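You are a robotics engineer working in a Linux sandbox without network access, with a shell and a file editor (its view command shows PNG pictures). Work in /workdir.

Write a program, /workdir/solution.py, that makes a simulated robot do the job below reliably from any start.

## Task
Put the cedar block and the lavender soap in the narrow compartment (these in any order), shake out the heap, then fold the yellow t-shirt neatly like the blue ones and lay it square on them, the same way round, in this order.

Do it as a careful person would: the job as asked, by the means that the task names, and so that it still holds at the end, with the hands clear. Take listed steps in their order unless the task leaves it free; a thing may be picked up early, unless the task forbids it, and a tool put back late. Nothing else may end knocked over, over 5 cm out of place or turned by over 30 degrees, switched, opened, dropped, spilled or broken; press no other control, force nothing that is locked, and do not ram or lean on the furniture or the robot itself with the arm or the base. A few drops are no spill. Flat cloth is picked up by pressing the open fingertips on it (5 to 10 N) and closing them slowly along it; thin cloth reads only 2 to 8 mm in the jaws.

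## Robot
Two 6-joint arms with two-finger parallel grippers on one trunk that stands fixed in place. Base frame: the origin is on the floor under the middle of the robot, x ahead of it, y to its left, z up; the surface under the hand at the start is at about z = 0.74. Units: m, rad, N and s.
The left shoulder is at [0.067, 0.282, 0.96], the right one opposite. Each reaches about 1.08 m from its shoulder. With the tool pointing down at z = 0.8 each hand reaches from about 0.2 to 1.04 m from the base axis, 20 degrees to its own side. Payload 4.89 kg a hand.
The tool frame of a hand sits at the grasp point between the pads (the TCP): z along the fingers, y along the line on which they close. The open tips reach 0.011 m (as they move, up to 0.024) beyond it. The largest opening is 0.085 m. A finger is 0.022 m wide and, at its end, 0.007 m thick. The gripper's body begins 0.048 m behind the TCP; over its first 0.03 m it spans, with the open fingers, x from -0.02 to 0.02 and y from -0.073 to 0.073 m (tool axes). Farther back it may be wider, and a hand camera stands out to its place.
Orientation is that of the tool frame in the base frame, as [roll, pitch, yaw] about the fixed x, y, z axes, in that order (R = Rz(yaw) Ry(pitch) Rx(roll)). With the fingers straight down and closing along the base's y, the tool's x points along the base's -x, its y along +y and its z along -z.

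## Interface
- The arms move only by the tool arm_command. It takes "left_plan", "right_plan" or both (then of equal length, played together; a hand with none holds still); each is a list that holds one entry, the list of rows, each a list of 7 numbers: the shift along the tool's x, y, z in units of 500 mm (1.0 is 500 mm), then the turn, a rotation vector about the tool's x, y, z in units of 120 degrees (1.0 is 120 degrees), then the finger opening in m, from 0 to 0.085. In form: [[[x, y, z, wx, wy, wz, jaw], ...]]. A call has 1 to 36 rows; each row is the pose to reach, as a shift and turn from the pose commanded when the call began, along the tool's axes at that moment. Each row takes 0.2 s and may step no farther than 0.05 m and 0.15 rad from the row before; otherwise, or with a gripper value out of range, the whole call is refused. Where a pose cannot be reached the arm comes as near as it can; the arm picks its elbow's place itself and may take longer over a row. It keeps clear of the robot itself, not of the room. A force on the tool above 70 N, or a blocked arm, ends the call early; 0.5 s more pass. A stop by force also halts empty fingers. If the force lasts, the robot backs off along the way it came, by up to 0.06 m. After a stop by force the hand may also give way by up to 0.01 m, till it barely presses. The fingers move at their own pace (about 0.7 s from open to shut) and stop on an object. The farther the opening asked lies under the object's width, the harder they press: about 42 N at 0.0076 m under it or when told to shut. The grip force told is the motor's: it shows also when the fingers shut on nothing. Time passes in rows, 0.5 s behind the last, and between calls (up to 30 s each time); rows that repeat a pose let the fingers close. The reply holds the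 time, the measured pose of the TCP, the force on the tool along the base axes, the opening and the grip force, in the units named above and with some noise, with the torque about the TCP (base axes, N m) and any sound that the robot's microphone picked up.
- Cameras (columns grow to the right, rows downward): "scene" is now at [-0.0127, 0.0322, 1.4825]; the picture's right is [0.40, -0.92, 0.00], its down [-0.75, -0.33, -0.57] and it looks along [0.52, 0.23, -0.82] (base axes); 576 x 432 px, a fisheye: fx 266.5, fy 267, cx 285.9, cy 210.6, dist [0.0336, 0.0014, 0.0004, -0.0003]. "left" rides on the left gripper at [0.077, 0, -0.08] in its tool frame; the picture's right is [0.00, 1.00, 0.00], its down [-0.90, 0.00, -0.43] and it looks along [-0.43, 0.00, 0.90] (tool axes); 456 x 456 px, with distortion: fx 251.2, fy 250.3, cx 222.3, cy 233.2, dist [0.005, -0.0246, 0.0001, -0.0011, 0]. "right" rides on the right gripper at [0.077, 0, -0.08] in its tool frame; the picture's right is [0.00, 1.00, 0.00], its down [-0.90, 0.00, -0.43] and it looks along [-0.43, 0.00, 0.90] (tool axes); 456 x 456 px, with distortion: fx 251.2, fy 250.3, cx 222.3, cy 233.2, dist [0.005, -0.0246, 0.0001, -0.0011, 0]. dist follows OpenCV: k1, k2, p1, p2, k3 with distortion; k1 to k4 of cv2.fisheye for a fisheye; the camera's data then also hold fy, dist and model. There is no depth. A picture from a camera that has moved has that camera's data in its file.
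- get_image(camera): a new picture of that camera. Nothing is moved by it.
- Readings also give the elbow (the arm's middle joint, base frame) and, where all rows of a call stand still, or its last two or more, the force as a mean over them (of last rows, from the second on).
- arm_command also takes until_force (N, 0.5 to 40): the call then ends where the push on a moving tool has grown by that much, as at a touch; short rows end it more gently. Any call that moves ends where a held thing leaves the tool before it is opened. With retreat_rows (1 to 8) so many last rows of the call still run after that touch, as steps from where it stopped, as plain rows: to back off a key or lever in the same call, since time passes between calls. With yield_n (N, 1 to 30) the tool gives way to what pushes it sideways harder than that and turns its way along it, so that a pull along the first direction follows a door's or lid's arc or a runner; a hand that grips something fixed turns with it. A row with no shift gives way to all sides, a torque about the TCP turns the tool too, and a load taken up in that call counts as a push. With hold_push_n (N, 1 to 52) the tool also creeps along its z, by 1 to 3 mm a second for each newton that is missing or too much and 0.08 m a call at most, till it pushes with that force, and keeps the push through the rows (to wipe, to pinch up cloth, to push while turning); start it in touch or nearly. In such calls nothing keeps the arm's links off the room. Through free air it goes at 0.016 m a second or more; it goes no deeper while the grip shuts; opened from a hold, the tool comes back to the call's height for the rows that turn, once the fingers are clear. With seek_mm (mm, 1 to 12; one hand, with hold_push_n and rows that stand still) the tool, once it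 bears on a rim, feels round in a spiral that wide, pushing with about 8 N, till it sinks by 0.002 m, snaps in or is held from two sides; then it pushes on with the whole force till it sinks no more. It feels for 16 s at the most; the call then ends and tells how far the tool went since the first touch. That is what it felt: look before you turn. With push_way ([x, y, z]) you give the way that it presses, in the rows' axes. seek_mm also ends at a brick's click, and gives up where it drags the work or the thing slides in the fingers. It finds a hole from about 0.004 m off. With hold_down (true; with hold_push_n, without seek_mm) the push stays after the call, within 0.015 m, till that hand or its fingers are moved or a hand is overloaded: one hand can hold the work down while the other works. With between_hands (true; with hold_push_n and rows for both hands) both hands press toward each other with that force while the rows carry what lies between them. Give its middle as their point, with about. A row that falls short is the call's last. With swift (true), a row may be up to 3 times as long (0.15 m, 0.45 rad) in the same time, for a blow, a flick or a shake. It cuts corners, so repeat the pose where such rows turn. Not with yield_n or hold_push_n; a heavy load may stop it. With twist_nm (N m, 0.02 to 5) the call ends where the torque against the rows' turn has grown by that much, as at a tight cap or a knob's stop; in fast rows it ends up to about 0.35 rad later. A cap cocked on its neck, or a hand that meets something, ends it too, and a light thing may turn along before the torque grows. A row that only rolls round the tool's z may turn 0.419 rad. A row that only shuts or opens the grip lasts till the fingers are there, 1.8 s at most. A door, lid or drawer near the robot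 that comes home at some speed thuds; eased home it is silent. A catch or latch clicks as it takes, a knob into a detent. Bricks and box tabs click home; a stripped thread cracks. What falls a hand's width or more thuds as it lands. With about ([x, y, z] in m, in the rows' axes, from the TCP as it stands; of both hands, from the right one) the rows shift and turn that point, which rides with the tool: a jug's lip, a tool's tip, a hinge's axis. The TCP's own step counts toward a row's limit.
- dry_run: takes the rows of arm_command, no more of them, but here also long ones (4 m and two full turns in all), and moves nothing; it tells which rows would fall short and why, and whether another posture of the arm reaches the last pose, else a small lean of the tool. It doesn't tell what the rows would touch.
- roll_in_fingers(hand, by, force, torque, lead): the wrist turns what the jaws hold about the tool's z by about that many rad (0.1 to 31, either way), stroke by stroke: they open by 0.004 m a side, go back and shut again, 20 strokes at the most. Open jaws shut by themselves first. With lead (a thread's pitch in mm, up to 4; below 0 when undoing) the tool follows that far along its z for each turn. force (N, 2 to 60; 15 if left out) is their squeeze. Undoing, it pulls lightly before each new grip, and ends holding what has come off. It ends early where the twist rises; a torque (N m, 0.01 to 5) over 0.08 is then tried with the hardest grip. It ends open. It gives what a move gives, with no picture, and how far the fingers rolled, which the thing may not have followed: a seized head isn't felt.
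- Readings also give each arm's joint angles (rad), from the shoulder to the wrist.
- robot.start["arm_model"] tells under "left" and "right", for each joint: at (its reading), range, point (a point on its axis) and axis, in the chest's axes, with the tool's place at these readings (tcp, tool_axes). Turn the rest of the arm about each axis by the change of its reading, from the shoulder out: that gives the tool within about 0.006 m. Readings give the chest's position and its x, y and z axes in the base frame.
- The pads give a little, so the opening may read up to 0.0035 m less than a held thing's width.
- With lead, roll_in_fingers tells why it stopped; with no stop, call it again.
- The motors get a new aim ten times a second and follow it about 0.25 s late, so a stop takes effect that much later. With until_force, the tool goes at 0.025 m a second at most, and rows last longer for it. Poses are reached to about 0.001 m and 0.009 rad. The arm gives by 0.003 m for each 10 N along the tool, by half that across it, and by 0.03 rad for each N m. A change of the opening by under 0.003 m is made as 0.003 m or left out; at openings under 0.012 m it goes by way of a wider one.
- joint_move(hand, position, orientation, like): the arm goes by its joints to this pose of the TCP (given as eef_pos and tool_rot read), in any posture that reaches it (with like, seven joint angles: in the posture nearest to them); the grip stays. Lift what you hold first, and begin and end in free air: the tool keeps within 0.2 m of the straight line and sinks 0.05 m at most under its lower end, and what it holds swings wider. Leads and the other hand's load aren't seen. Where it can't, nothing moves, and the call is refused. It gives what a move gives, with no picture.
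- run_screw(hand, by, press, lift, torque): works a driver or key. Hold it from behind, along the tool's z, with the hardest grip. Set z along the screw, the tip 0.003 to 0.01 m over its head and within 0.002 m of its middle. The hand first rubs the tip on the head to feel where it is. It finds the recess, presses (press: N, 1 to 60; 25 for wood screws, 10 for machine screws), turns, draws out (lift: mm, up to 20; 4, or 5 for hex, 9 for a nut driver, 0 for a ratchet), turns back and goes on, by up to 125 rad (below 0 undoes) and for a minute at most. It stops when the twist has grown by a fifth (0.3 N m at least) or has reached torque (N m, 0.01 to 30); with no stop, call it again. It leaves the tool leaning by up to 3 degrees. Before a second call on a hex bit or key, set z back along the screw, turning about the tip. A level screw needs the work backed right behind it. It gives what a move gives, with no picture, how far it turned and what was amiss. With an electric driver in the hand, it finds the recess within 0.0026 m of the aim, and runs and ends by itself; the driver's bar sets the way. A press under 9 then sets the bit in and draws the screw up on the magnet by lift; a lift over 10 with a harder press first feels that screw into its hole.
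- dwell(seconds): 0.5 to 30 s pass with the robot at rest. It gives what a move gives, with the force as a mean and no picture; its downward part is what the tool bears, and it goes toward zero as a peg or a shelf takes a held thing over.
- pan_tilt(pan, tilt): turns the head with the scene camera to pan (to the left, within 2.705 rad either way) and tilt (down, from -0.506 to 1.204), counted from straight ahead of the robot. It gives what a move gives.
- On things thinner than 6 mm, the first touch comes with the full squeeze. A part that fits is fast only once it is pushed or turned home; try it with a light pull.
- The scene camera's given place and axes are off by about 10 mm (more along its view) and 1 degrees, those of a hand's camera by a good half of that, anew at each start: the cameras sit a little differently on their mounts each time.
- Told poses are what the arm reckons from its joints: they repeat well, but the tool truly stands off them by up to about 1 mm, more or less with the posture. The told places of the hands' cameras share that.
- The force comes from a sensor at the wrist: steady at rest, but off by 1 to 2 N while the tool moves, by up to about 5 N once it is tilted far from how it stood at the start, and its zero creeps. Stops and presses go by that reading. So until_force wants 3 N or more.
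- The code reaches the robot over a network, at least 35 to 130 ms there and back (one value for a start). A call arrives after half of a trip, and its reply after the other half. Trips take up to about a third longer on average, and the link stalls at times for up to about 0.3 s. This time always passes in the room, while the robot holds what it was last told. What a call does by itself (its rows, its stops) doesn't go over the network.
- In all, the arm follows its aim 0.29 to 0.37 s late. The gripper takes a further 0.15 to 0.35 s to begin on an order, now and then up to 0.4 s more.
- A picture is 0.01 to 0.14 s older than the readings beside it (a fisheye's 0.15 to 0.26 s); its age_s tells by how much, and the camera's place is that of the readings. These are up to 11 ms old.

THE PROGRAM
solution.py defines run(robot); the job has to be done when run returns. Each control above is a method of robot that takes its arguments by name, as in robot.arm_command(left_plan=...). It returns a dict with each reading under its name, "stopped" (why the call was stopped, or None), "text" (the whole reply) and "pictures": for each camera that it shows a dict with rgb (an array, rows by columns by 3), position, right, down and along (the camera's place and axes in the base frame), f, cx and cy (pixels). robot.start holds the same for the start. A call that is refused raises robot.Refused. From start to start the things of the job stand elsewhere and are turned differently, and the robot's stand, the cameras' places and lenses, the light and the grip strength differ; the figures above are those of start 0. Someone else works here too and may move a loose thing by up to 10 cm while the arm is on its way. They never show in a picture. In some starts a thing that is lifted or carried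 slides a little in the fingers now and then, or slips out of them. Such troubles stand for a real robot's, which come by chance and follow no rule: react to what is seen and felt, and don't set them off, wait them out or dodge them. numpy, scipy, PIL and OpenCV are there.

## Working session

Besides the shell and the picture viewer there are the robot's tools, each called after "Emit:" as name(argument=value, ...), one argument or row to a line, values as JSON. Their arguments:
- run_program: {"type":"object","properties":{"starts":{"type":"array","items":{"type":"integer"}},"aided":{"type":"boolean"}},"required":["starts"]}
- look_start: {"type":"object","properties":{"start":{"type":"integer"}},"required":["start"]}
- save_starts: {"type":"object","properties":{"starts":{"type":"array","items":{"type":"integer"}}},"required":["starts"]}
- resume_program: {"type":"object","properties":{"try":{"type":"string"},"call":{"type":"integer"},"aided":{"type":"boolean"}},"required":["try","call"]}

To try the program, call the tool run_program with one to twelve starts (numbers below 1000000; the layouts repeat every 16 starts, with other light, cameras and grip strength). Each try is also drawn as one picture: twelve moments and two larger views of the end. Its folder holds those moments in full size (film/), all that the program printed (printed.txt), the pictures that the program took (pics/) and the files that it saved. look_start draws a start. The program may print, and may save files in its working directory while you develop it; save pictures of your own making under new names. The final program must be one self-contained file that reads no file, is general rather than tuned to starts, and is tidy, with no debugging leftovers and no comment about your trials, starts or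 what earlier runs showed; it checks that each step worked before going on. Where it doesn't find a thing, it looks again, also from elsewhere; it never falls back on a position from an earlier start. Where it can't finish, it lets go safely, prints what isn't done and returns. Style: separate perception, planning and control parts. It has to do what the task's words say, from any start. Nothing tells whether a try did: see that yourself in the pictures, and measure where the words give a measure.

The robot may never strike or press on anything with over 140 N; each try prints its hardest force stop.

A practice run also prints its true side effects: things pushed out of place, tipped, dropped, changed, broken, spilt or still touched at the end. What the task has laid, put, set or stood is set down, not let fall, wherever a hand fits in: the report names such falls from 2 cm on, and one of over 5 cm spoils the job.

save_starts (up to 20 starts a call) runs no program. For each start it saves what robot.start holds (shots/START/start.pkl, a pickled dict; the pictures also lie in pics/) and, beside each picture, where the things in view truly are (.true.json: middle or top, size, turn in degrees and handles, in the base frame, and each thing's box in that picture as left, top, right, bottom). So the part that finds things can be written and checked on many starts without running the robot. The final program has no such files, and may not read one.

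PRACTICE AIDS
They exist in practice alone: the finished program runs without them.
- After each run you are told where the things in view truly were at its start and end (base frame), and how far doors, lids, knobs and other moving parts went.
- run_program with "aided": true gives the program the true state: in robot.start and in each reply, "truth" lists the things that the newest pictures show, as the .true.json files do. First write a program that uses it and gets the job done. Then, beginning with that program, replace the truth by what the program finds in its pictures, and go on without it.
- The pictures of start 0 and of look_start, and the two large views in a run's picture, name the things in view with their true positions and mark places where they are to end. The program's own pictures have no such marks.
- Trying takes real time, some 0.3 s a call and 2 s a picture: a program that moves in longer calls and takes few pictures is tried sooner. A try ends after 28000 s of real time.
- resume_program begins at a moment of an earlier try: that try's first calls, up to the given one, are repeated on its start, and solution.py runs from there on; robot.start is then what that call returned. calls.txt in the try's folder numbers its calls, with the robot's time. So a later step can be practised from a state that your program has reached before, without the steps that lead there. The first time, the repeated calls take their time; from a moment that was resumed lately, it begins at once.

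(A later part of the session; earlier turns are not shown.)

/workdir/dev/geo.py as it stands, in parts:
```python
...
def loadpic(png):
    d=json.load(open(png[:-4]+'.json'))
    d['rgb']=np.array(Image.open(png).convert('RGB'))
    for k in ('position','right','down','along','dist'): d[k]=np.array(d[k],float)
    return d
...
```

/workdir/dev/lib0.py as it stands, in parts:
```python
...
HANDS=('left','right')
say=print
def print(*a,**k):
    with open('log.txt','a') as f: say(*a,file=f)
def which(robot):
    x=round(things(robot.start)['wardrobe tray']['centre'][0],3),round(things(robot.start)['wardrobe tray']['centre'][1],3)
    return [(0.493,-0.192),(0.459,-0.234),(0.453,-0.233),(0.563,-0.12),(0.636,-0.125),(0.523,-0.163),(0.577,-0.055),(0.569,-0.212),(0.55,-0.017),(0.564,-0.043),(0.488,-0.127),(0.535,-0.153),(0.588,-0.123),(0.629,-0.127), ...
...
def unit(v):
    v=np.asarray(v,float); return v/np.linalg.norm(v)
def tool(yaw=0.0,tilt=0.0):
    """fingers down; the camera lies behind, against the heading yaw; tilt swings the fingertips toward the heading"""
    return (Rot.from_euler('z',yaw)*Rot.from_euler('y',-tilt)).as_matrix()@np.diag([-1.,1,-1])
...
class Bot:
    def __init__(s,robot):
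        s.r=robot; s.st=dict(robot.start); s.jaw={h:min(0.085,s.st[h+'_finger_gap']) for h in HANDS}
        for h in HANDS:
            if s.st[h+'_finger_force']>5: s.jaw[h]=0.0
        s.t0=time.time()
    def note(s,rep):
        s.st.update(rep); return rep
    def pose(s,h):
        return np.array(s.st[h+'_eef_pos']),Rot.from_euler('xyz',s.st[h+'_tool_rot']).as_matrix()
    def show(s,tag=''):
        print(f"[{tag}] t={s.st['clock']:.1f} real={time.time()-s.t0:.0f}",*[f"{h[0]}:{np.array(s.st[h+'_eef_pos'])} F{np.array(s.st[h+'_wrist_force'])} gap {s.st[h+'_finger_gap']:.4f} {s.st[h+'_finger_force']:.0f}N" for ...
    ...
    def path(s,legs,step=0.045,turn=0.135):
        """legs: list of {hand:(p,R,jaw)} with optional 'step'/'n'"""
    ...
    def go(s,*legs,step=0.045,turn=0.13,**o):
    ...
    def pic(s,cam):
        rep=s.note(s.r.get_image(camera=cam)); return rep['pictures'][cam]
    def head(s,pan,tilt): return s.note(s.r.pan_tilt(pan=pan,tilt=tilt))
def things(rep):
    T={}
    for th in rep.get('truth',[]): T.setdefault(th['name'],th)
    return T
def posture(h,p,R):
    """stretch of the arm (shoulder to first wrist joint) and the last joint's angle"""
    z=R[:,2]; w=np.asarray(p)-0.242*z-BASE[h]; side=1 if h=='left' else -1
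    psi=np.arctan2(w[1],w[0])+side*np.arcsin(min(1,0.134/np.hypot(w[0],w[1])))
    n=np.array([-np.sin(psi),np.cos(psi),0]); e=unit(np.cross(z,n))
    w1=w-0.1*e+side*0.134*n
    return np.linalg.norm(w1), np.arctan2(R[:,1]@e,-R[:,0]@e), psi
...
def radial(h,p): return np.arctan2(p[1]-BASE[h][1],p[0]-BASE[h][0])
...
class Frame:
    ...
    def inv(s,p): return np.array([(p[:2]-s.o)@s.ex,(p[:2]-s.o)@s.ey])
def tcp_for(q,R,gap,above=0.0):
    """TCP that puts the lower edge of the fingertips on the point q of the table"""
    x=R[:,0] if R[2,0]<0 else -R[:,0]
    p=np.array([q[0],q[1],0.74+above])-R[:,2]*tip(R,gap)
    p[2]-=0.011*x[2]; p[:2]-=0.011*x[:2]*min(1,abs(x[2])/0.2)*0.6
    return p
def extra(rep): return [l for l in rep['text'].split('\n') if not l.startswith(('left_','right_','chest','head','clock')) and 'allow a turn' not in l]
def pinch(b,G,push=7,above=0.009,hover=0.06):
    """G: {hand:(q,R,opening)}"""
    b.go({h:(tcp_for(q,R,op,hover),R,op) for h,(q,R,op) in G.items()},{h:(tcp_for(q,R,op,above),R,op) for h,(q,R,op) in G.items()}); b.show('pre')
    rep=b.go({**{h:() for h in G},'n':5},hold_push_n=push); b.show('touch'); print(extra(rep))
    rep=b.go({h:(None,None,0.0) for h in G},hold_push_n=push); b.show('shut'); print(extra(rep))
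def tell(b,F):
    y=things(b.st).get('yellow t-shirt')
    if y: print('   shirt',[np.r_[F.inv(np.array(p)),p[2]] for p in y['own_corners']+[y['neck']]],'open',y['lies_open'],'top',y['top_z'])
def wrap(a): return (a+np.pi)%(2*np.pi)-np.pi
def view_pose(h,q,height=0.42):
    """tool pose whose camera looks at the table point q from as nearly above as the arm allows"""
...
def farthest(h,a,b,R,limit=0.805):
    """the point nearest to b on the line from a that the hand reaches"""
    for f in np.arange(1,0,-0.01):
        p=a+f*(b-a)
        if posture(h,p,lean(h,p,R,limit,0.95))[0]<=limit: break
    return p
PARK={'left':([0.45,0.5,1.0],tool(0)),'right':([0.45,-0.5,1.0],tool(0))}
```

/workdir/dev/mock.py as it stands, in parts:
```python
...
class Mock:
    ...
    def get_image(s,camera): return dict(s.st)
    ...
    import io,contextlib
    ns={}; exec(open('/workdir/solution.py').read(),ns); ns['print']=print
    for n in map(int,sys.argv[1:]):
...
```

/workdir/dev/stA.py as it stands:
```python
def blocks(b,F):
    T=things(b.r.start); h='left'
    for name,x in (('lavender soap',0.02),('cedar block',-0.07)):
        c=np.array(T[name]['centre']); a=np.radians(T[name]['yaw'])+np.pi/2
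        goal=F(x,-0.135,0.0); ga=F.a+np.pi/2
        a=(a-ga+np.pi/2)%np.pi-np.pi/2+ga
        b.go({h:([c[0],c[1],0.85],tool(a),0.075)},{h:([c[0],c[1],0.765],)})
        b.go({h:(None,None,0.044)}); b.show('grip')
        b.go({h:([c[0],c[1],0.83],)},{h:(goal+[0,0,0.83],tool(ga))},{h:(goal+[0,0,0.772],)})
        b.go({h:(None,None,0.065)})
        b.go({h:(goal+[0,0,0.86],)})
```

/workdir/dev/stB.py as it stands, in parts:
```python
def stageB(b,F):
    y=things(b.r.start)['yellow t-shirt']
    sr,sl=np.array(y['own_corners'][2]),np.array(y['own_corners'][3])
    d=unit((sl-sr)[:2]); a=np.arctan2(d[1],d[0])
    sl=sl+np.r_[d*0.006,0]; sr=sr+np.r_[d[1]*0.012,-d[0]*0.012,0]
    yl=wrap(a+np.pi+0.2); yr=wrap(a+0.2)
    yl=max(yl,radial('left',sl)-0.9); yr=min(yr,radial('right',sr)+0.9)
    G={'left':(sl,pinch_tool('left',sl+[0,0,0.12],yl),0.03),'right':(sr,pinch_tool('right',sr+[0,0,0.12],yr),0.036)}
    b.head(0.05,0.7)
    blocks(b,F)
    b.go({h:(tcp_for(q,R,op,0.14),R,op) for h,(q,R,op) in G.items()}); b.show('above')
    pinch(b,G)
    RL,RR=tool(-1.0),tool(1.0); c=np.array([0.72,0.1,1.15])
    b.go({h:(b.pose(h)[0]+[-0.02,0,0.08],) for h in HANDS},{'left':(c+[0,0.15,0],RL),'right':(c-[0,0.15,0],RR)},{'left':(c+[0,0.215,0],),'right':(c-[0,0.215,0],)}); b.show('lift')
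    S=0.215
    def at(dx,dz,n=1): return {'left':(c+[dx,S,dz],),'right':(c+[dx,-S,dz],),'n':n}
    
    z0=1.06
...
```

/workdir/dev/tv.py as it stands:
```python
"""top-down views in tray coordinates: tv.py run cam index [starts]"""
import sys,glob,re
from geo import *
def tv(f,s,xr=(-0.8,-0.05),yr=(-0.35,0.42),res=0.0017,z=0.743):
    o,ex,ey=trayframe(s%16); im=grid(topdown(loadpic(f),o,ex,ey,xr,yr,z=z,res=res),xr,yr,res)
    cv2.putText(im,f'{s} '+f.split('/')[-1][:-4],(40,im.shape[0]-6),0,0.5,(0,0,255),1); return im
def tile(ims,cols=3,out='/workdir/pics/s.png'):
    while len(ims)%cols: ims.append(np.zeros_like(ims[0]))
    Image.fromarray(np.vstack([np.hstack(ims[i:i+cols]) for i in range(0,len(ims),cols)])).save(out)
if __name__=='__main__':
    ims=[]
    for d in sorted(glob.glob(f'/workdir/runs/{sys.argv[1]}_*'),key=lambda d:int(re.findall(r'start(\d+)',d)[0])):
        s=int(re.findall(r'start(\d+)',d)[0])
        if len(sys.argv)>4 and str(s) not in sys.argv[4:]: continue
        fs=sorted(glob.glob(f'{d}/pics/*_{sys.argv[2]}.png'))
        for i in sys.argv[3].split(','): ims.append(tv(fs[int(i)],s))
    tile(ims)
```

```bash
cd /workdir/dev; for s in 4 13; do cut -c1-230 ../runs/006_start$s/log.txt | tail -14; done; ls ../runs/006_start4/film; tail -12 ../runs/006_start4/calls.txt | cut -c1-200
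```

```text
[pre] t=54.0 real=229 l:[1.017 0.226 0.774] F[-0.8 -0.2  0.7] gap 0.0303 0N r:[0.744 0.22  0.773] F[0.1 0.2 0.2] gap 0.0303 0N None
[touch] t=55.8 real=242 l:[1.018 0.224 0.768] F[-1.5  0.   1.9] gap 0.0303 0N r:[0.745 0.221 0.767] F[-1.3 -0.5  7.2] gap 0.0309 0N None
[]
[shut] t=61.5 real=288 l:[1.019 0.223 0.768] F[-1.5  0.4  6.5] gap 0.0045 6N r:[0.745 0.221 0.768] F[ 1.1 -0.7  6.6] gap 0.0045 22N None
[]
[lift] t=64.8 real=309 l:[0.935 0.354 1.156] F[-1.   0.1  0.5] gap 0.0039 6N r:[0.741 0.153 1.305] F[ 0.3  0.7 -1.8] gap 0.0039 23N None
[shake] t=67.3 real=324 l:[0.931 0.354 1.159] F[-1.5  0.1  0.4] gap 0.0039 5N r:[0.74  0.156 1.309] F[-0.5  1.2 -1.4] gap 0.0039 23N None
   shirt [array([-0.564, -0.154,  1.125]), array([-0.532, -0.118,  0.871]), array([-0.27 , -0.112,  0.836]), array([-0.283, -0.126,  1.286]), array([-0.279, -0.043,  1.064])] open 0.14 top 1.304
lay from [-0.55   0.089]
[laid] t=75.3 real=371 l:[0.851 0.429 0.776] F[-0.8 -1.1  0.3] gap 0.0039 5N r:[0.586 0.263 0.776] F[0.7 0.9 0.5] gap 0.0039 23N None
[]
[open] t=76.8 real=380 l:[0.851 0.429 0.776] F[-0.2 -0.4  0. ] gap 0.0300 0N r:[0.586 0.263 0.776] F[0.1 0.2 0.7] gap 0.0300 0N None
[view] t=81.5 real=388 l:[0.816 0.175 1.145] F[-0.5 -0.2 -0.1] gap 0.0852 0N r:[ 0.449 -0.5    1.001] F[ 0.2  0.8 -0.4] gap 0.0300 0N None
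   shirt [array([-0.536, -0.214,  0.633]), array([-0.58 , -0.008,  0.751]), array([-0.28 ,  0.054,  0.747]), array([-0.244, -0.221,  0.636]), array([-0.244, -0.074,  0.749])] open 0.58 top 0.795
[pre] t=50.6 real=194 l:[1.008 0.239 0.774] F[0.1 0.5 0.6] gap 0.0300 0N r:[0.747 0.237 0.773] F[ 0.2 -0.4  0.5] gap 0.0300 0N None
[touch] t=52.3 real=205 l:[1.01  0.238 0.769] F[-1.1  0.3  7. ] gap 0.0300 0N r:[0.748 0.238 0.768] F[-0.7 -1.2  7.4] gap 0.0300 0N None
[]
[shut] t=58.0 real=245 l:[1.01  0.238 0.769] F[1.8 0.4 7.3] gap 0.0023 2N r:[0.749 0.238 0.768] F[ 0.1 -1.1  7. ] gap 0.0027 21N None
[]
[lift] t=61.8 real=268 l:[0.934 0.349 1.155] F[-0.5 -0.6  0.6] gap 0.0015 22N r:[0.717 0.13  1.23 ] F[ 1.2  1.  -1. ] gap 0.0027 22N None
[shake] t=65.0 real=286 l:[0.932 0.346 1.162] F[ 0.1 -0.5  0.6] gap 0.0015 22N r:[0.716 0.13  1.235] F[ 1.2  0.8 -0.6] gap 0.0027 22N None
   shirt [array([-0.569, -0.139,  1.119]), array([-0.527, -0.156,  0.841]), array([-0.288, -0.149,  0.76 ]), array([-0.25 , -0.125,  1.209]), array([-0.229, -0.069,  0.98 ])] open 0.16 top 1.228
lay from [-0.55   0.089]
[laid] t=73.5 real=331 l:[0.855 0.425 0.774] F[-1.2 -0.4  0.2] gap 0.0015 22N r:[0.586 0.262 0.775] F[1.4 0.4 0.6] gap 0.0027 22N None
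[]
[open] t=75.0 real=338 l:[0.855 0.425 0.774] F[0.5 0.4 0.3] gap 0.0296 0N r:[0.586 0.262 0.775] F[ 0.4 -0.3  0.3] gap 0.0300 0N None
[view] t=80.0 real=348 l:[0.814 0.168 1.143] F[0.5 0.3 0.3] gap 0.0851 0N r:[ 0.453 -0.5    1.   ] F[-0.1 -0.3  0.3] gap 0.0300 0N None
   shirt [array([-0.572, -0.216,  0.714]), array([-0.537, -0.008,  0.742]), array([-0.313,  0.004,  0.741]), array([-0.273, -0.24 ,  0.617]), array([-0.221, -0.099,  0.744])] open 0.65 top 0.783
00_0s.png
01_6s.png
02_19s.png
03_24s.png
04_39s.png
05_48s.png
06_54s.png
07_61s.png
08_67s.png
09_75s.png
10_82s.png
11_82s.png
23 52.5 s arm_command
24 54.0 s arm_command
25 55.8 s arm_command
26 61.5 s arm_command
27 64.8 s arm_command
28 67.3 s arm_command
29 67.4 s get_image
30 75.3 s arm_command
31 76.8 s arm_command
32 81.5 s arm_command
33 81.6 s get_image
34 81.6 s get_image
```

```bash
cd /workdir/dev; python3 tv.py 006 left 1 4 8 13; cp ../pics/s.png ../pics/a.png; grep -h -e 'lay from' -e shirt ../runs/006_start{4,8,13}/log.txt | cut -c1-220
```

```text
lay from [-0.66 -0.02] [-0.329  0.254]
   shirt [array([-0.542,  0.021,  0.742]), array([-0.369,  0.235,  0.742]), array([-0.179,  0.222,  0.749]), array([-0.323, -0.166,  0.745]), array([-0.368,  0.084,  0.758])] open 0.57 top 0.778
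   shirt [array([-0.564, -0.154,  1.125]), array([-0.532, -0.118,  0.871]), array([-0.27 , -0.112,  0.836]), array([-0.283, -0.126,  1.286]), array([-0.279, -0.043,  1.064])] open 0.14 top 1.304
lay from [-0.55   0.089]
   shirt [array([-0.536, -0.214,  0.633]), array([-0.58 , -0.008,  0.751]), array([-0.28 ,  0.054,  0.747]), array([-0.244, -0.221,  0.636]), array([-0.244, -0.074,  0.749])] open 0.58 top 0.795
lay from [-0.66 -0.02] [-0.37   0.298]
   shirt [array([-0.536,  0.016,  0.742]), array([-0.401,  0.261,  0.742]), array([-0.181,  0.221,  0.745]), array([-0.337, -0.167,  0.749]), array([-0.331,  0.087,  0.766])] open 0.6 top 0.779
   shirt [array([-0.572, -0.139,  1.08 ]), array([-0.538, -0.175,  0.85 ]), array([-0.324, -0.126,  0.755]), array([-0.25 , -0.125,  1.213]), array([-0.212, -0.106,  0.969])] open 0.18 top 1.219
lay from [-0.55  0.18]
   shirt [array([-0.296,  0.101,  0.744]), array([-0.247,  0.188,  0.741]), array([-0.148,  0.141,  0.741]), array([-0.331,  0.177,  0.741]), array([-0.19 ,  0.239,  0.753])] open 0.21 top 0.836
lay from [-0.66 -0.02] [-0.334  0.261]
   shirt [array([-0.552, -0.001,  0.746]), array([-0.363,  0.239,  0.742]), array([-0.182,  0.225,  0.748]), array([-0.341, -0.18 ,  0.744]), array([-0.359,  0.067,  0.756])] open 0.58 top 0.778
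   shirt [array([-0.569, -0.139,  1.119]), array([-0.527, -0.156,  0.841]), array([-0.288, -0.149,  0.76 ]), array([-0.25 , -0.125,  1.209]), array([-0.229, -0.069,  0.98 ])] open 0.16 top 1.228
lay from [-0.55   0.089]
   shirt [array([-0.572, -0.216,  0.714]), array([-0.537, -0.008,  0.742]), array([-0.313,  0.004,  0.741]), array([-0.273, -0.24 ,  0.617]), array([-0.221, -0.099,  0.744])] open 0.65 top 0.783
```

View /workdir/pics/a.png

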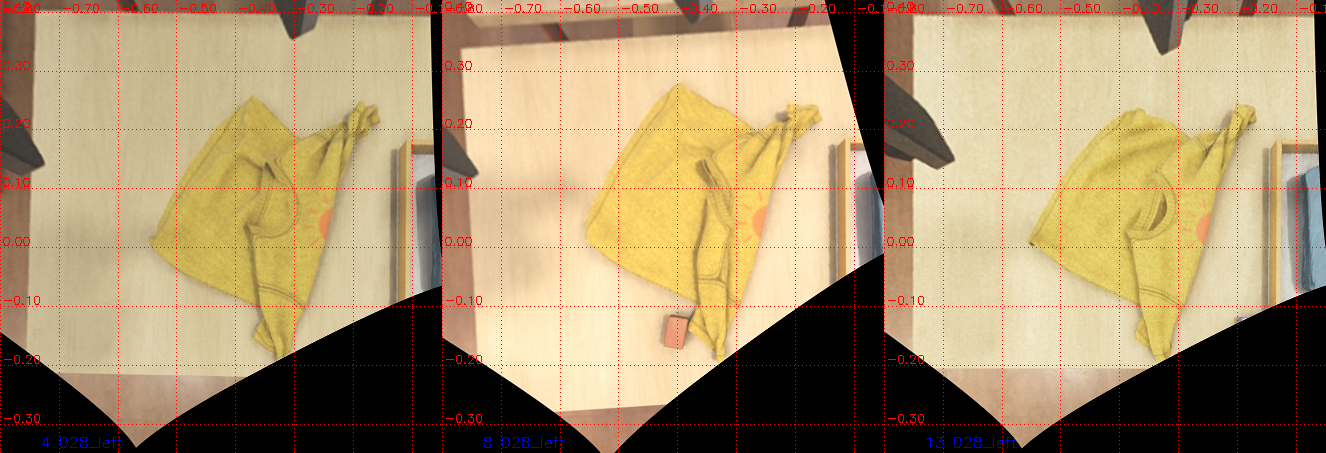

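```bash
cd /workdir/dev; cat > st2.py <<'E'
EDGE=[(-0.194, -0.055), (-0.232, 0.02), (-0.216, -0.01), (-0.226, 0.05), (-0.216, -0.02), (-0.208, 0.0), (-0.206, -0.06), (-0.236, 0.02), (-0.256, 0.055), (-0.218, 0.03), (-0.216, 0.005), (-0.252, 0.065), (-0.228, -0.01), (-0.214, -0.01), (-0.212, -0.04), (-0.208, -0.02)]
class TableFrame(Frame):
    def __init__(s,F,k):
        y0,sl=EDGE[k]; s.a=a=F.a+np.arctan(sl); s.o=F(0,y0+0.4*sl,0)[:2]
        s.ex=np.array([np.cos(a),np.sin(a)]); s.ey=np.array([-np.sin(a),np.cos(a)])
def project(p,P):
    d=np.asarray(P,float)-p['position']
    x,y,z=d@p['right'],d@p['down'],d@p['along']; k=p['dist']
    if p['model']=='fisheye':
        r=np.hypot(x,y)+1e-12; t=np.arctan2(r,z); t2=t*t
        td=t*(1+t2*(k[0]+t2*(k[1]+t2*(k[2]+t2*k[3])))); a,b=td*x/r,td*y/r
    else:
        z=np.maximum(z,1e-4); a,b=x/z,y/z; r2=np.minimum(a*a+b*b,2.5); s=1+r2*(k[0]+r2*(k[1]+r2*k[4]))
        a,b=a*s+2*k[2]*a*b+k[3]*(r2+2*a*a), b*s+k[2]*(r2+2*b*b)+2*k[3]*a*b
    return np.stack([p['f']*a+p['cx'],p['fy']*b+p['cy']],-1)
def yellow_points(p,G,z=0.745,xr=(-0.72,-0.138),yr=(-0.03,0.58),res=0.002):
    X,Y=np.meshgrid(np.arange(*xr,res),np.arange(*yr,res))
    P=np.dstack([G.o+X[...,None]*G.ex+Y[...,None]*G.ey,np.full(X.shape,z)])
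    uv=project(p,P).astype(np.float32)
    im=cv2.GaussianBlur(cv2.remap(p['rgb'],uv[...,0],uv[...,1],cv2.INTER_LINEAR),(0,0),0.8).astype(float)+1
    ratio=2*im[...,2]/(im[...,0]+im[...,1]); lit=im[...,1]>60
    table=np.percentile(ratio[im[...,1]>140],70)
    m=cv2.morphologyEx((lit&(ratio<0.79*table)&(im[...,1]>0.8*im[...,0])).astype(np.uint8),cv2.MORPH_OPEN,np.ones((3,3)))
    c=max(cv2.findContours(m,cv2.RETR_EXTERNAL,cv2.CHAIN_APPROX_NONE)[0],key=cv2.contourArea)
    m=cv2.drawContours(np.zeros_like(m),[c],0,1,-1)>0
    return np.stack([X[m],Y[m]],1)
class Lay:
    """the shirt's outline in its own axes: a from the hem, b across"""
    def __init__(s,pts,G,ref='both',span=(0.04,0.21)):
        s.G=G; ang=0.0
        for it in range(4):
            u=np.array([np.cos(ang),np.sin(ang)]); v=np.array([-u[1],u[0]]); a,b=pts@u,pts@v
            lo,hi=np.percentile(b[a<a.min()+0.15],[15,85])
            a0=np.median([a[abs(b-t)<0.002].min() for t in np.linspace(lo,hi,15)])
            A=np.linspace(*span,18); E=np.array([[f(b[abs(a-a0-t)<0.002]) for t in A] for f in (np.min,np.max)])
            sl=[np.median([(e[j]-e[i])/(A[j]-A[i]) for i in range(18) for j in range(i+5,18)]) for e in E]
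            if it<3: ang+={'both':np.mean(sl),'far':sl[1],'near':sl[0]}[ref]
        near,far=np.median(E,1); mid={'both':(near+far)/2,'far':far-0.16,'near':near+0.16}[ref]
        s.ang=ang; s.u,s.v=u,v; s.o=a0*u+mid*v; s.a,s.b=a-a0,b-mid; s.width=far-near; s.length=s.a.max(); s.area=len(pts)*4e-6
        print('   lay',ref,'hem',s.o,'ang %.1f width %.3f length %.3f area %.4f'%(np.degrees(ang),s.width,s.length,s.area),'near',np.array([s.edge(t,-1) for t in np.arange(0.02,s.length-0.01,0.04)]),'far',np.array([s.edge(t,1) for t in np.arange(0.02,s.length-0.01,0.04)]))
    def edge(s,a,side): return side*np.max(side*s.b[abs(s.a-a)<0.006])
    def __call__(s,a,b,z=0.0): return s.G(*(s.o+a*s.u+b*s.v),z)
    def yaw(s,turn=0.0): return wrap(s.G.a+s.ang+turn)
def tilted(R,toward,angle):
    """the gripper's body leaned toward a level direction"""
    return Rot.from_rotvec(np.cross([0,0,1.],unit(np.r_[toward[:2],0]))*angle).as_matrix()@R
def best_tool(h,q,closing,free=0.0):
    """tool that closes as nearly along the heading `closing` as reach allows"""
    r=radial(h,q); y=r+(closing+np.pi/2-r+np.pi/2)%np.pi-np.pi/2
    for t in np.arange(0,0.7,0.02):
        for f in np.arange(0,1.01,0.1):
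            if f>0.15+t*3: break
            R=tool(y+f*(r-y),t)
            if posture(h,tcp_for(q,R,0.04,0.0),R)[0]<=0.803: return R
    return tool(r,0.7)
def look(b,G,q=(-0.38,0.2),height=0.46):
    b.go({'left':(*view_pose('left',G(*q,0),height),0.085),'right':(*PARK['right'],0.04)})
    return b.pic('left')
def grab(b,P,push=7):
    b.go({h:(tcp_for(q,R,op,0.12),R,op) for h,(q,R,op) in P.items()})
    pinch(b,P,push=push,hover=0.04)
def blocks2(b,F):
    h='left'
    for name,x in (('lavender soap',0.02),('cedar block',-0.07)):
        for k in range(3):
            T=things(b.r.start) if k==0 else things(b.note(b.r.get_image(camera='scene')))
            c=np.array(T[name]['centre']); a=np.radians(T[name]['yaw'])+np.pi/2
            goal=F(x,-0.135,0.0); ga=F.a+np.pi/2
            a=(a-ga+np.pi/2)%np.pi-np.pi/2+ga
            b.go({h:([c[0],c[1],0.85],tool(a),0.075)},{h:([c[0],c[1],0.765],)})
            b.go({h:(None,None,0.03)}); b.show('grip')
            if b.st[h+'_finger_gap']>0.045: break
            b.go({h:([c[0],c[1],0.85],None,0.075)},{h:PARK[h]})
        b.go({h:([c[0],c[1],0.805],)},{h:(goal+[0,0,0.805],tool(ga))},{h:(goal+[0,0,0.772],)})
        b.go({h:(None,None,0.065)})
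        b.go({h:(goal+[0,0,0.86],)})
def stageC2(b,F,G,hold='cap',swing=0.0,dz=0.04,hemop=0.04):
    y=things(b.st)['yellow t-shirt']; oc=np.array(y['own_corners'])
    hem,sl,sr=oc[0],oc[3],oc[2]
    across=unit(np.r_[(sr-sl)[:2],0]); up=np.array([across[1],-across[0],0])
    qh=hem+0.012*across+0.015*up
    qs,op={'cap':(sl+0.03*across-0.036*up,0.03),'shoulder':(sl+0.105*across-0.073*up,0.024)}[hold]
    cl=np.arctan2(across[1],across[0])
    grab(b,{'left':(qh,best_tool('left',qh,cl),hemop),'right':(qs,best_tool('right',qs,cl),op)})
    RL,RR=tool(0.2),tool(0.6)
    span={'cap':0.31,'shoulder':0.33}[hold]; run=np.sqrt(span**2-dz**2); xl=-0.555; zl=1.09
    pl=G(xl,0.03,zl+0.1); pr=G(xl+run,0.03,zl+0.1+dz)
    b.go({h:(b.pose(h)[0]+[0,0,0.08],) for h in HANDS},{'left':(pl,RL),'right':(pr,RR)}); b.show('lift')
    def at(d,n=1): return {'left':(pl+d,),'right':(pr+d,),'n':n}
    u=np.array([0,0,0.12])
    b.go(at(u),at(0*u),at(u),at(0*u),at(u),at(0*u),at(0*u,2),step=0.14,swift=True); b.show('shake')
    b.pic('scene'); tell(b,F)
    sL=farthest('left',G(xl,0.03,zl),G(xl,0.42,zl),RL); ys=G.inv(sL)[1]; print('lay from',ys)
    skew=0.02
    def both(y,z,n=1,f=1.0): return {'left':(G(xl,y,z),RL),'right':(G(xl+run,y+skew,z+dz*f),RR),'n':n}
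    ye=max(0.04,ys-0.33)
    if swing:
        b.go({**both(ys-0.33,zl+0.05),'n':6},both(ys-0.33,zl+0.05,3))
        n=int(round(0.33/swing)); legs=[both(ys-0.33+0.33*i/n,zl+0.05*(1-i/n)) for i in range(1,n+1)]
        legs+=[both(ys,zl-0.06),both(ys-0.02,zl-0.14)]
        legs+=[both(ys-0.02+(ye-ys+0.02)*f,zl-0.14+(0.775-zl+0.14)*f,1,1-f) for f in np.arange(1,7)/6]
        b.go(*legs,step=0.149,turn=0.44,swift=True)
    else:
        b.go(both(ys,zl+0.08),both(ys,zl,3),*[both(ys+(ye-ys)*f,zl+(0.775-zl)*f,1,1-f) for f in np.arange(1,11)/10])
    b.show('laid'); print(extra(b.st))
    b.go({h:(None,None,0.045) for h in HANDS}); b.show('open')
    b.go({h:(b.pose(h)[0]+[0,0,0.07],None,0.045) for h in HANDS})
    p=look(b,G); tell(b,F); return p
def flap(b,F,G,L,side,roll=0.6,half=(0.08,0.092),sleeve=0.022,drag=True,sweep=0.04):
    """side -1: the near flap"""
    inward=L(0,-side)-L(0,0); ah=0.035
    eh=abs(L.edge(ah+0.01,side))
    m=(side*L.b>0.165)&(L.a>0.22); tipb=np.percentile(side*L.b[m],97) if m.sum()>30 else 0.17
    bs=max(0.15,tipb-sleeve); asl=np.median(L.a[(L.a>0.22)&(abs(side*L.b-bs)<0.01)])+0.008
    qh,qs=L(ah,side*(eh-0.014)),L(asl,side*bs)
    P={'left':(qh,best_tool('left',qh,L.yaw(np.pi/2)),0.04),'right':(qs,best_tool('right',qs,L.yaw(np.pi/2)),0.045)}
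    grab(b,P)
    mat={}
    for h,a,bb in (('left',ah,eh-0.014),('right',asl,bs)):
        mat[h]=(a,bb-abs(P[h][1][:,1]@inward)*P[h][2]/2)
    print('flap',side,'material',mat)
    import copy; M=copy.copy(L)
    fold=dict(zip(HANDS,half)); legs=[]
    legs.append({h:(b.pose(h)[0]+[0,0,0.015],) for h in HANDS})
    if drag:
        ang=np.arctan2(half[1]-half[0],0.29); M.ang=ang; M.u=np.array([np.cos(ang),np.sin(ang)]); M.v=np.array([-M.u[1],M.u[0]]); M.o=np.array([min(L.o[0],-0.14-L.length),0.012+half[0]])
        legs.append({h:(M(mat[h][0],side*mat[h][1],0.782),) for h in HANDS}); legs[-1]['step']=0.025
    inward=M(0,-side)-M(0,0)
    for t in np.arange(1,9)/8*np.pi:
        l={}
        for h in HANDS:
            a,bb=mat[h]; r=bb-fold[h]; R=tilted(P[h][1],inward,roll*t/np.pi)
            q=M(a,side*(fold[h]+(r-0.008*t/np.pi)*np.cos(t)),0.74+0.016+0.75*r*np.sin(t))
            l[h]=(q-R[:,2]*0.024,R)
        legs.append(l)
    b.go(*legs); b.show('folded'); print(extra(b.st))
    b.go({h:(None,None,0.04) for h in HANDS}); b.show('open')
    b.go({h:(b.pose(h)[0]+inward*sweep+[0,0,0.012],None,0.04) for h in HANDS},{h:(b.pose(h)[0]+inward*sweep+[0,0,0.09],) for h in HANDS})
    p=look(b,G,(-0.38,0.13),0.42); tell(b,F); return p
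def hemfold(b,F,G,L,roll=0.7,top=0.222):
    h='left'; q=L(0.014,0); op=0.045; R0=best_tool(h,q,L.yaw())
    grab(b,{h:(q,R0,op)})
    am=0.014+op/2; fold=L.length-top; r=fold-am; along=L(1,0)-L(0,0); legs=[{h:(b.pose(h)[0]+[0,0,0.015],)}]
    for t in np.arange(1,15)/14*np.pi:
        R=tilted(R0,along,roll*t/np.pi)
        legs.append({h:(L(fold-(r-0.02*t/np.pi)*np.cos(t),0,0.74+0.015+0.02*t/np.pi+0.65*r*np.sin(t))-R[:,2]*0.024,R)})
    b.go(*legs); b.show('hem')
    b.go({h:(None,None,0.045)}); b.show('open')
    b.go({h:(b.pose(h)[0]+along*0.04+[0,0,0.01],None,0.045)},{h:(b.pose(h)[0]+along*0.04+[0,0,0.09],)})
    p=look(b,G,(-0.3,0.12),0.36); tell(b,F); return p
def stack(b,F,G,L,roll=0.7,op=0.06,inside=0.018):
    h='left'; pile=things(b.r.start)['folded blue t-shirt']; c=np.array(pile['centre']); pa=np.radians(pile['yaw']); ey=np.array([-np.sin(pa),np.cos(pa),0])
    q=L(inside,0); R0=best_tool(h,q,L.yaw())
    grab(b,{h:(q,R0,op)})
    along=L(1,0)-L(0,0); p0=b.pose(h)[0]; ell=L.length-0.03
    b.go({h:(p0+[0,0,0.03],)},{h:(p0+along*0.12+[0,0,0.2],)},{h:(p0+along*0.16+[0,0,0.33],)}); b.show('up')
    R1=Rot.from_euler('z',wrap(pa+np.pi/2-L.yaw(np.pi))).as_matrix()@R0
    def at(y,z,t):
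        R=tilted(R1,-ey,t); return {h:(np.r_[(c+ey*y)[:2],z]-R[:,2]*0.024,R)}
    ye=-0.114+0.025; y0=ye+ell+0.03; z0=0.787+ell+0.03
    b.go(at(y0,z0+0.02,0),{**at(y0,z0+0.02,0),'n':3}); b.show('hang'); b.pic('scene')
    b.go(*[at(y0+(ye-y0)*f,z0+(0.787+0.018-z0)*f,roll*f) for f in np.arange(1,11)/10]); b.show('laid'); print(extra(b.st))
    b.go({h:(None,None,0.045)}); b.show('open')
    b.go({h:(b.pose(h)[0]-ey*0.04+[0,0,0.02],None,0.045)},{h:(b.pose(h)[0]-ey*0.05+[0,0,0.1],)})
    b.go({h:(*view_pose(h,c,0.36),0.085)}); b.pic(h); b.pic('scene'); tell(b,F)
E
sed -i 's/^    blocks(b,F)/    blocks2(b,F)/' stB.py
cat > e6.py <<'E'
def variant(robot):
    return int(abs(robot.start['pictures']['left']['f'])*1000)
def run(robot):
    b=Bot(robot); T=things(robot.start); F=Frame(T); k=which(robot); G=TableFrame(F,k)
    C,D={0:(dict(hold='cap'),dict()),1:(dict(hold='shoulder'),dict()),2:(dict(hold='cap',dz=0.09),dict(roll=0.0)),10:(dict(hold='shoulder',dz=0.0),dict(roll=0.0)),
       14:(dict(hold='cap',dz=0.06),dict(sleeve=0.04)),15:(dict(hold='shoulder',dz=0.07),dict(sleeve=0.04)),5:(dict(hold='shoulder'),dict(roll=0.9)),11:(dict(hold='cap'),dict(roll=0.9)),
       4:(dict(hold='cap',swing=0.11),dict()),13:(dict(hold='shoulder',swing=0.083),dict()),7:(dict(hold='shoulder',swing=0.066),dict()),12:(dict(hold='cap',dz=0.06),dict())}[k]
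    try:
        stageB(b,F)
        p=stageC2(b,F,G,**C)
        L=Lay(yellow_points(p,G),G)
        if L.area<0.10: return
        p=flap(b,F,G,L,-1,**D)
        L=Lay(yellow_points(p,G),G,'far')
        p=flap(b,F,G,L,1,drag=False,**D)
        L=Lay(yellow_points(p,G),G)
        p=hemfold(b,F,G,L)
        L=Lay(yellow_points(p,G),G,span=(0.03,0.17))
        stack(b,F,G,L)
    except Exception:
        import traceback; print(traceback.format_exc()); say('EXC')
E
cat lib0.py stB.py st2.py e6.py > ../solution.py
cat > /tmp/t.py <<'E'
import sys; sys.path.insert(0,'/workdir/dev')
import builtins, pickle, json, numpy as np
from geo import loadpic
import mock
ns={}; exec(open('/workdir/solution.py').read(),ns); ns['print']=builtins.print
pic=loadpic('/workdir/runs/006_start1/pics/046_left.png')
m=mock.Mock(1); F=ns['Frame'](ns['things'](m.start)); G=ns['TableFrame'](F,1)
pts=ns['yellow_points'](pic,G); L=ns['Lay'](pts,G)
import io,contextlib
for n in (0,1,4,13,7,12,5):
    m=mock.Mock(n); m.start['pictures']; m.get_image=lambda camera,m=m: {**m.st}
    F=ns['Frame'](ns['things'](m.start))
    for t in m.start['truth']:
        if t['name']=='yellow t-shirt': y=t
    B=ns['stageB']; seq=iter([pts-[0,0.19-0.0]+[0,0.19-0.03],pts[pts[:,1]>0.14]-[0,0.13],pts[(pts[:,1]>0.14)&(pts[:,1]<0.32)]-[0,0.13],pts[(pts[:,1]>0.14)&(pts[:,1]<0.32)&(pts[:,0]>-0.38)]-[0,0.13]])
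    def sB(b,F,B=B,y=y):
        B(b,F); y['own_corners']=[list(F(*q,0.742)) for q in ((-0.545,0.01),(-0.4,0.25),(-0.18,0.22),(-0.335,-0.167))]
    ns['stageB']=sB; ns['yellow_points']=lambda p,G: next(seq)
    f=io.StringIO()
    with contextlib.redirect_stdout(f): ns['run'](m)
    ns['stageB']=B
    t=f.getvalue(); print(n,round(m.st['clock']),[l for l in t.split('\n') if l.startswith(('!!','lay'))], t[t.find('Traceback'):] if 'Traceback' in t else '')
E
python3 /tmp/t.py
```

```text
   lay both hem [-0.58   0.237] ang -1.9 width 0.319 length 0.426 area 0.1386 near [-0.155 -0.159 -0.16  -0.16  -0.159 -0.16  -0.188 -0.211 -0.21  -0.159] far [0.16  0.159 0.16  0.16  0.159 0.16  0.196 0.217 0.196 0.155]
0 152 ['lay from [-0.66 -0.02] [-0.454  0.357]', 'lay from 0.42000000000000004'] 
1 154 ['lay from [-0.66 -0.02] [-0.493  0.376]', 'lay from 0.42000000000000004'] 
4 157 ['lay from [-0.66 -0.02] [-0.329  0.254]', 'lay from 0.3068999999999999'] 
13 159 ['lay from [-0.66 -0.02] [-0.334  0.261]', 'lay from 0.303'] 
7 160 ['lay from [-0.66 -0.02] [-0.396  0.32 ]', 'lay from 0.35369999999999996'] 
12 155 ['lay from [-0.66 -0.02] [-0.364  0.292]', 'lay from 0.3654'] 
5 156 ['lay from [-0.66 -0.02] [-0.424  0.34 ]', 'lay from 0.4043999999999999'] 
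```

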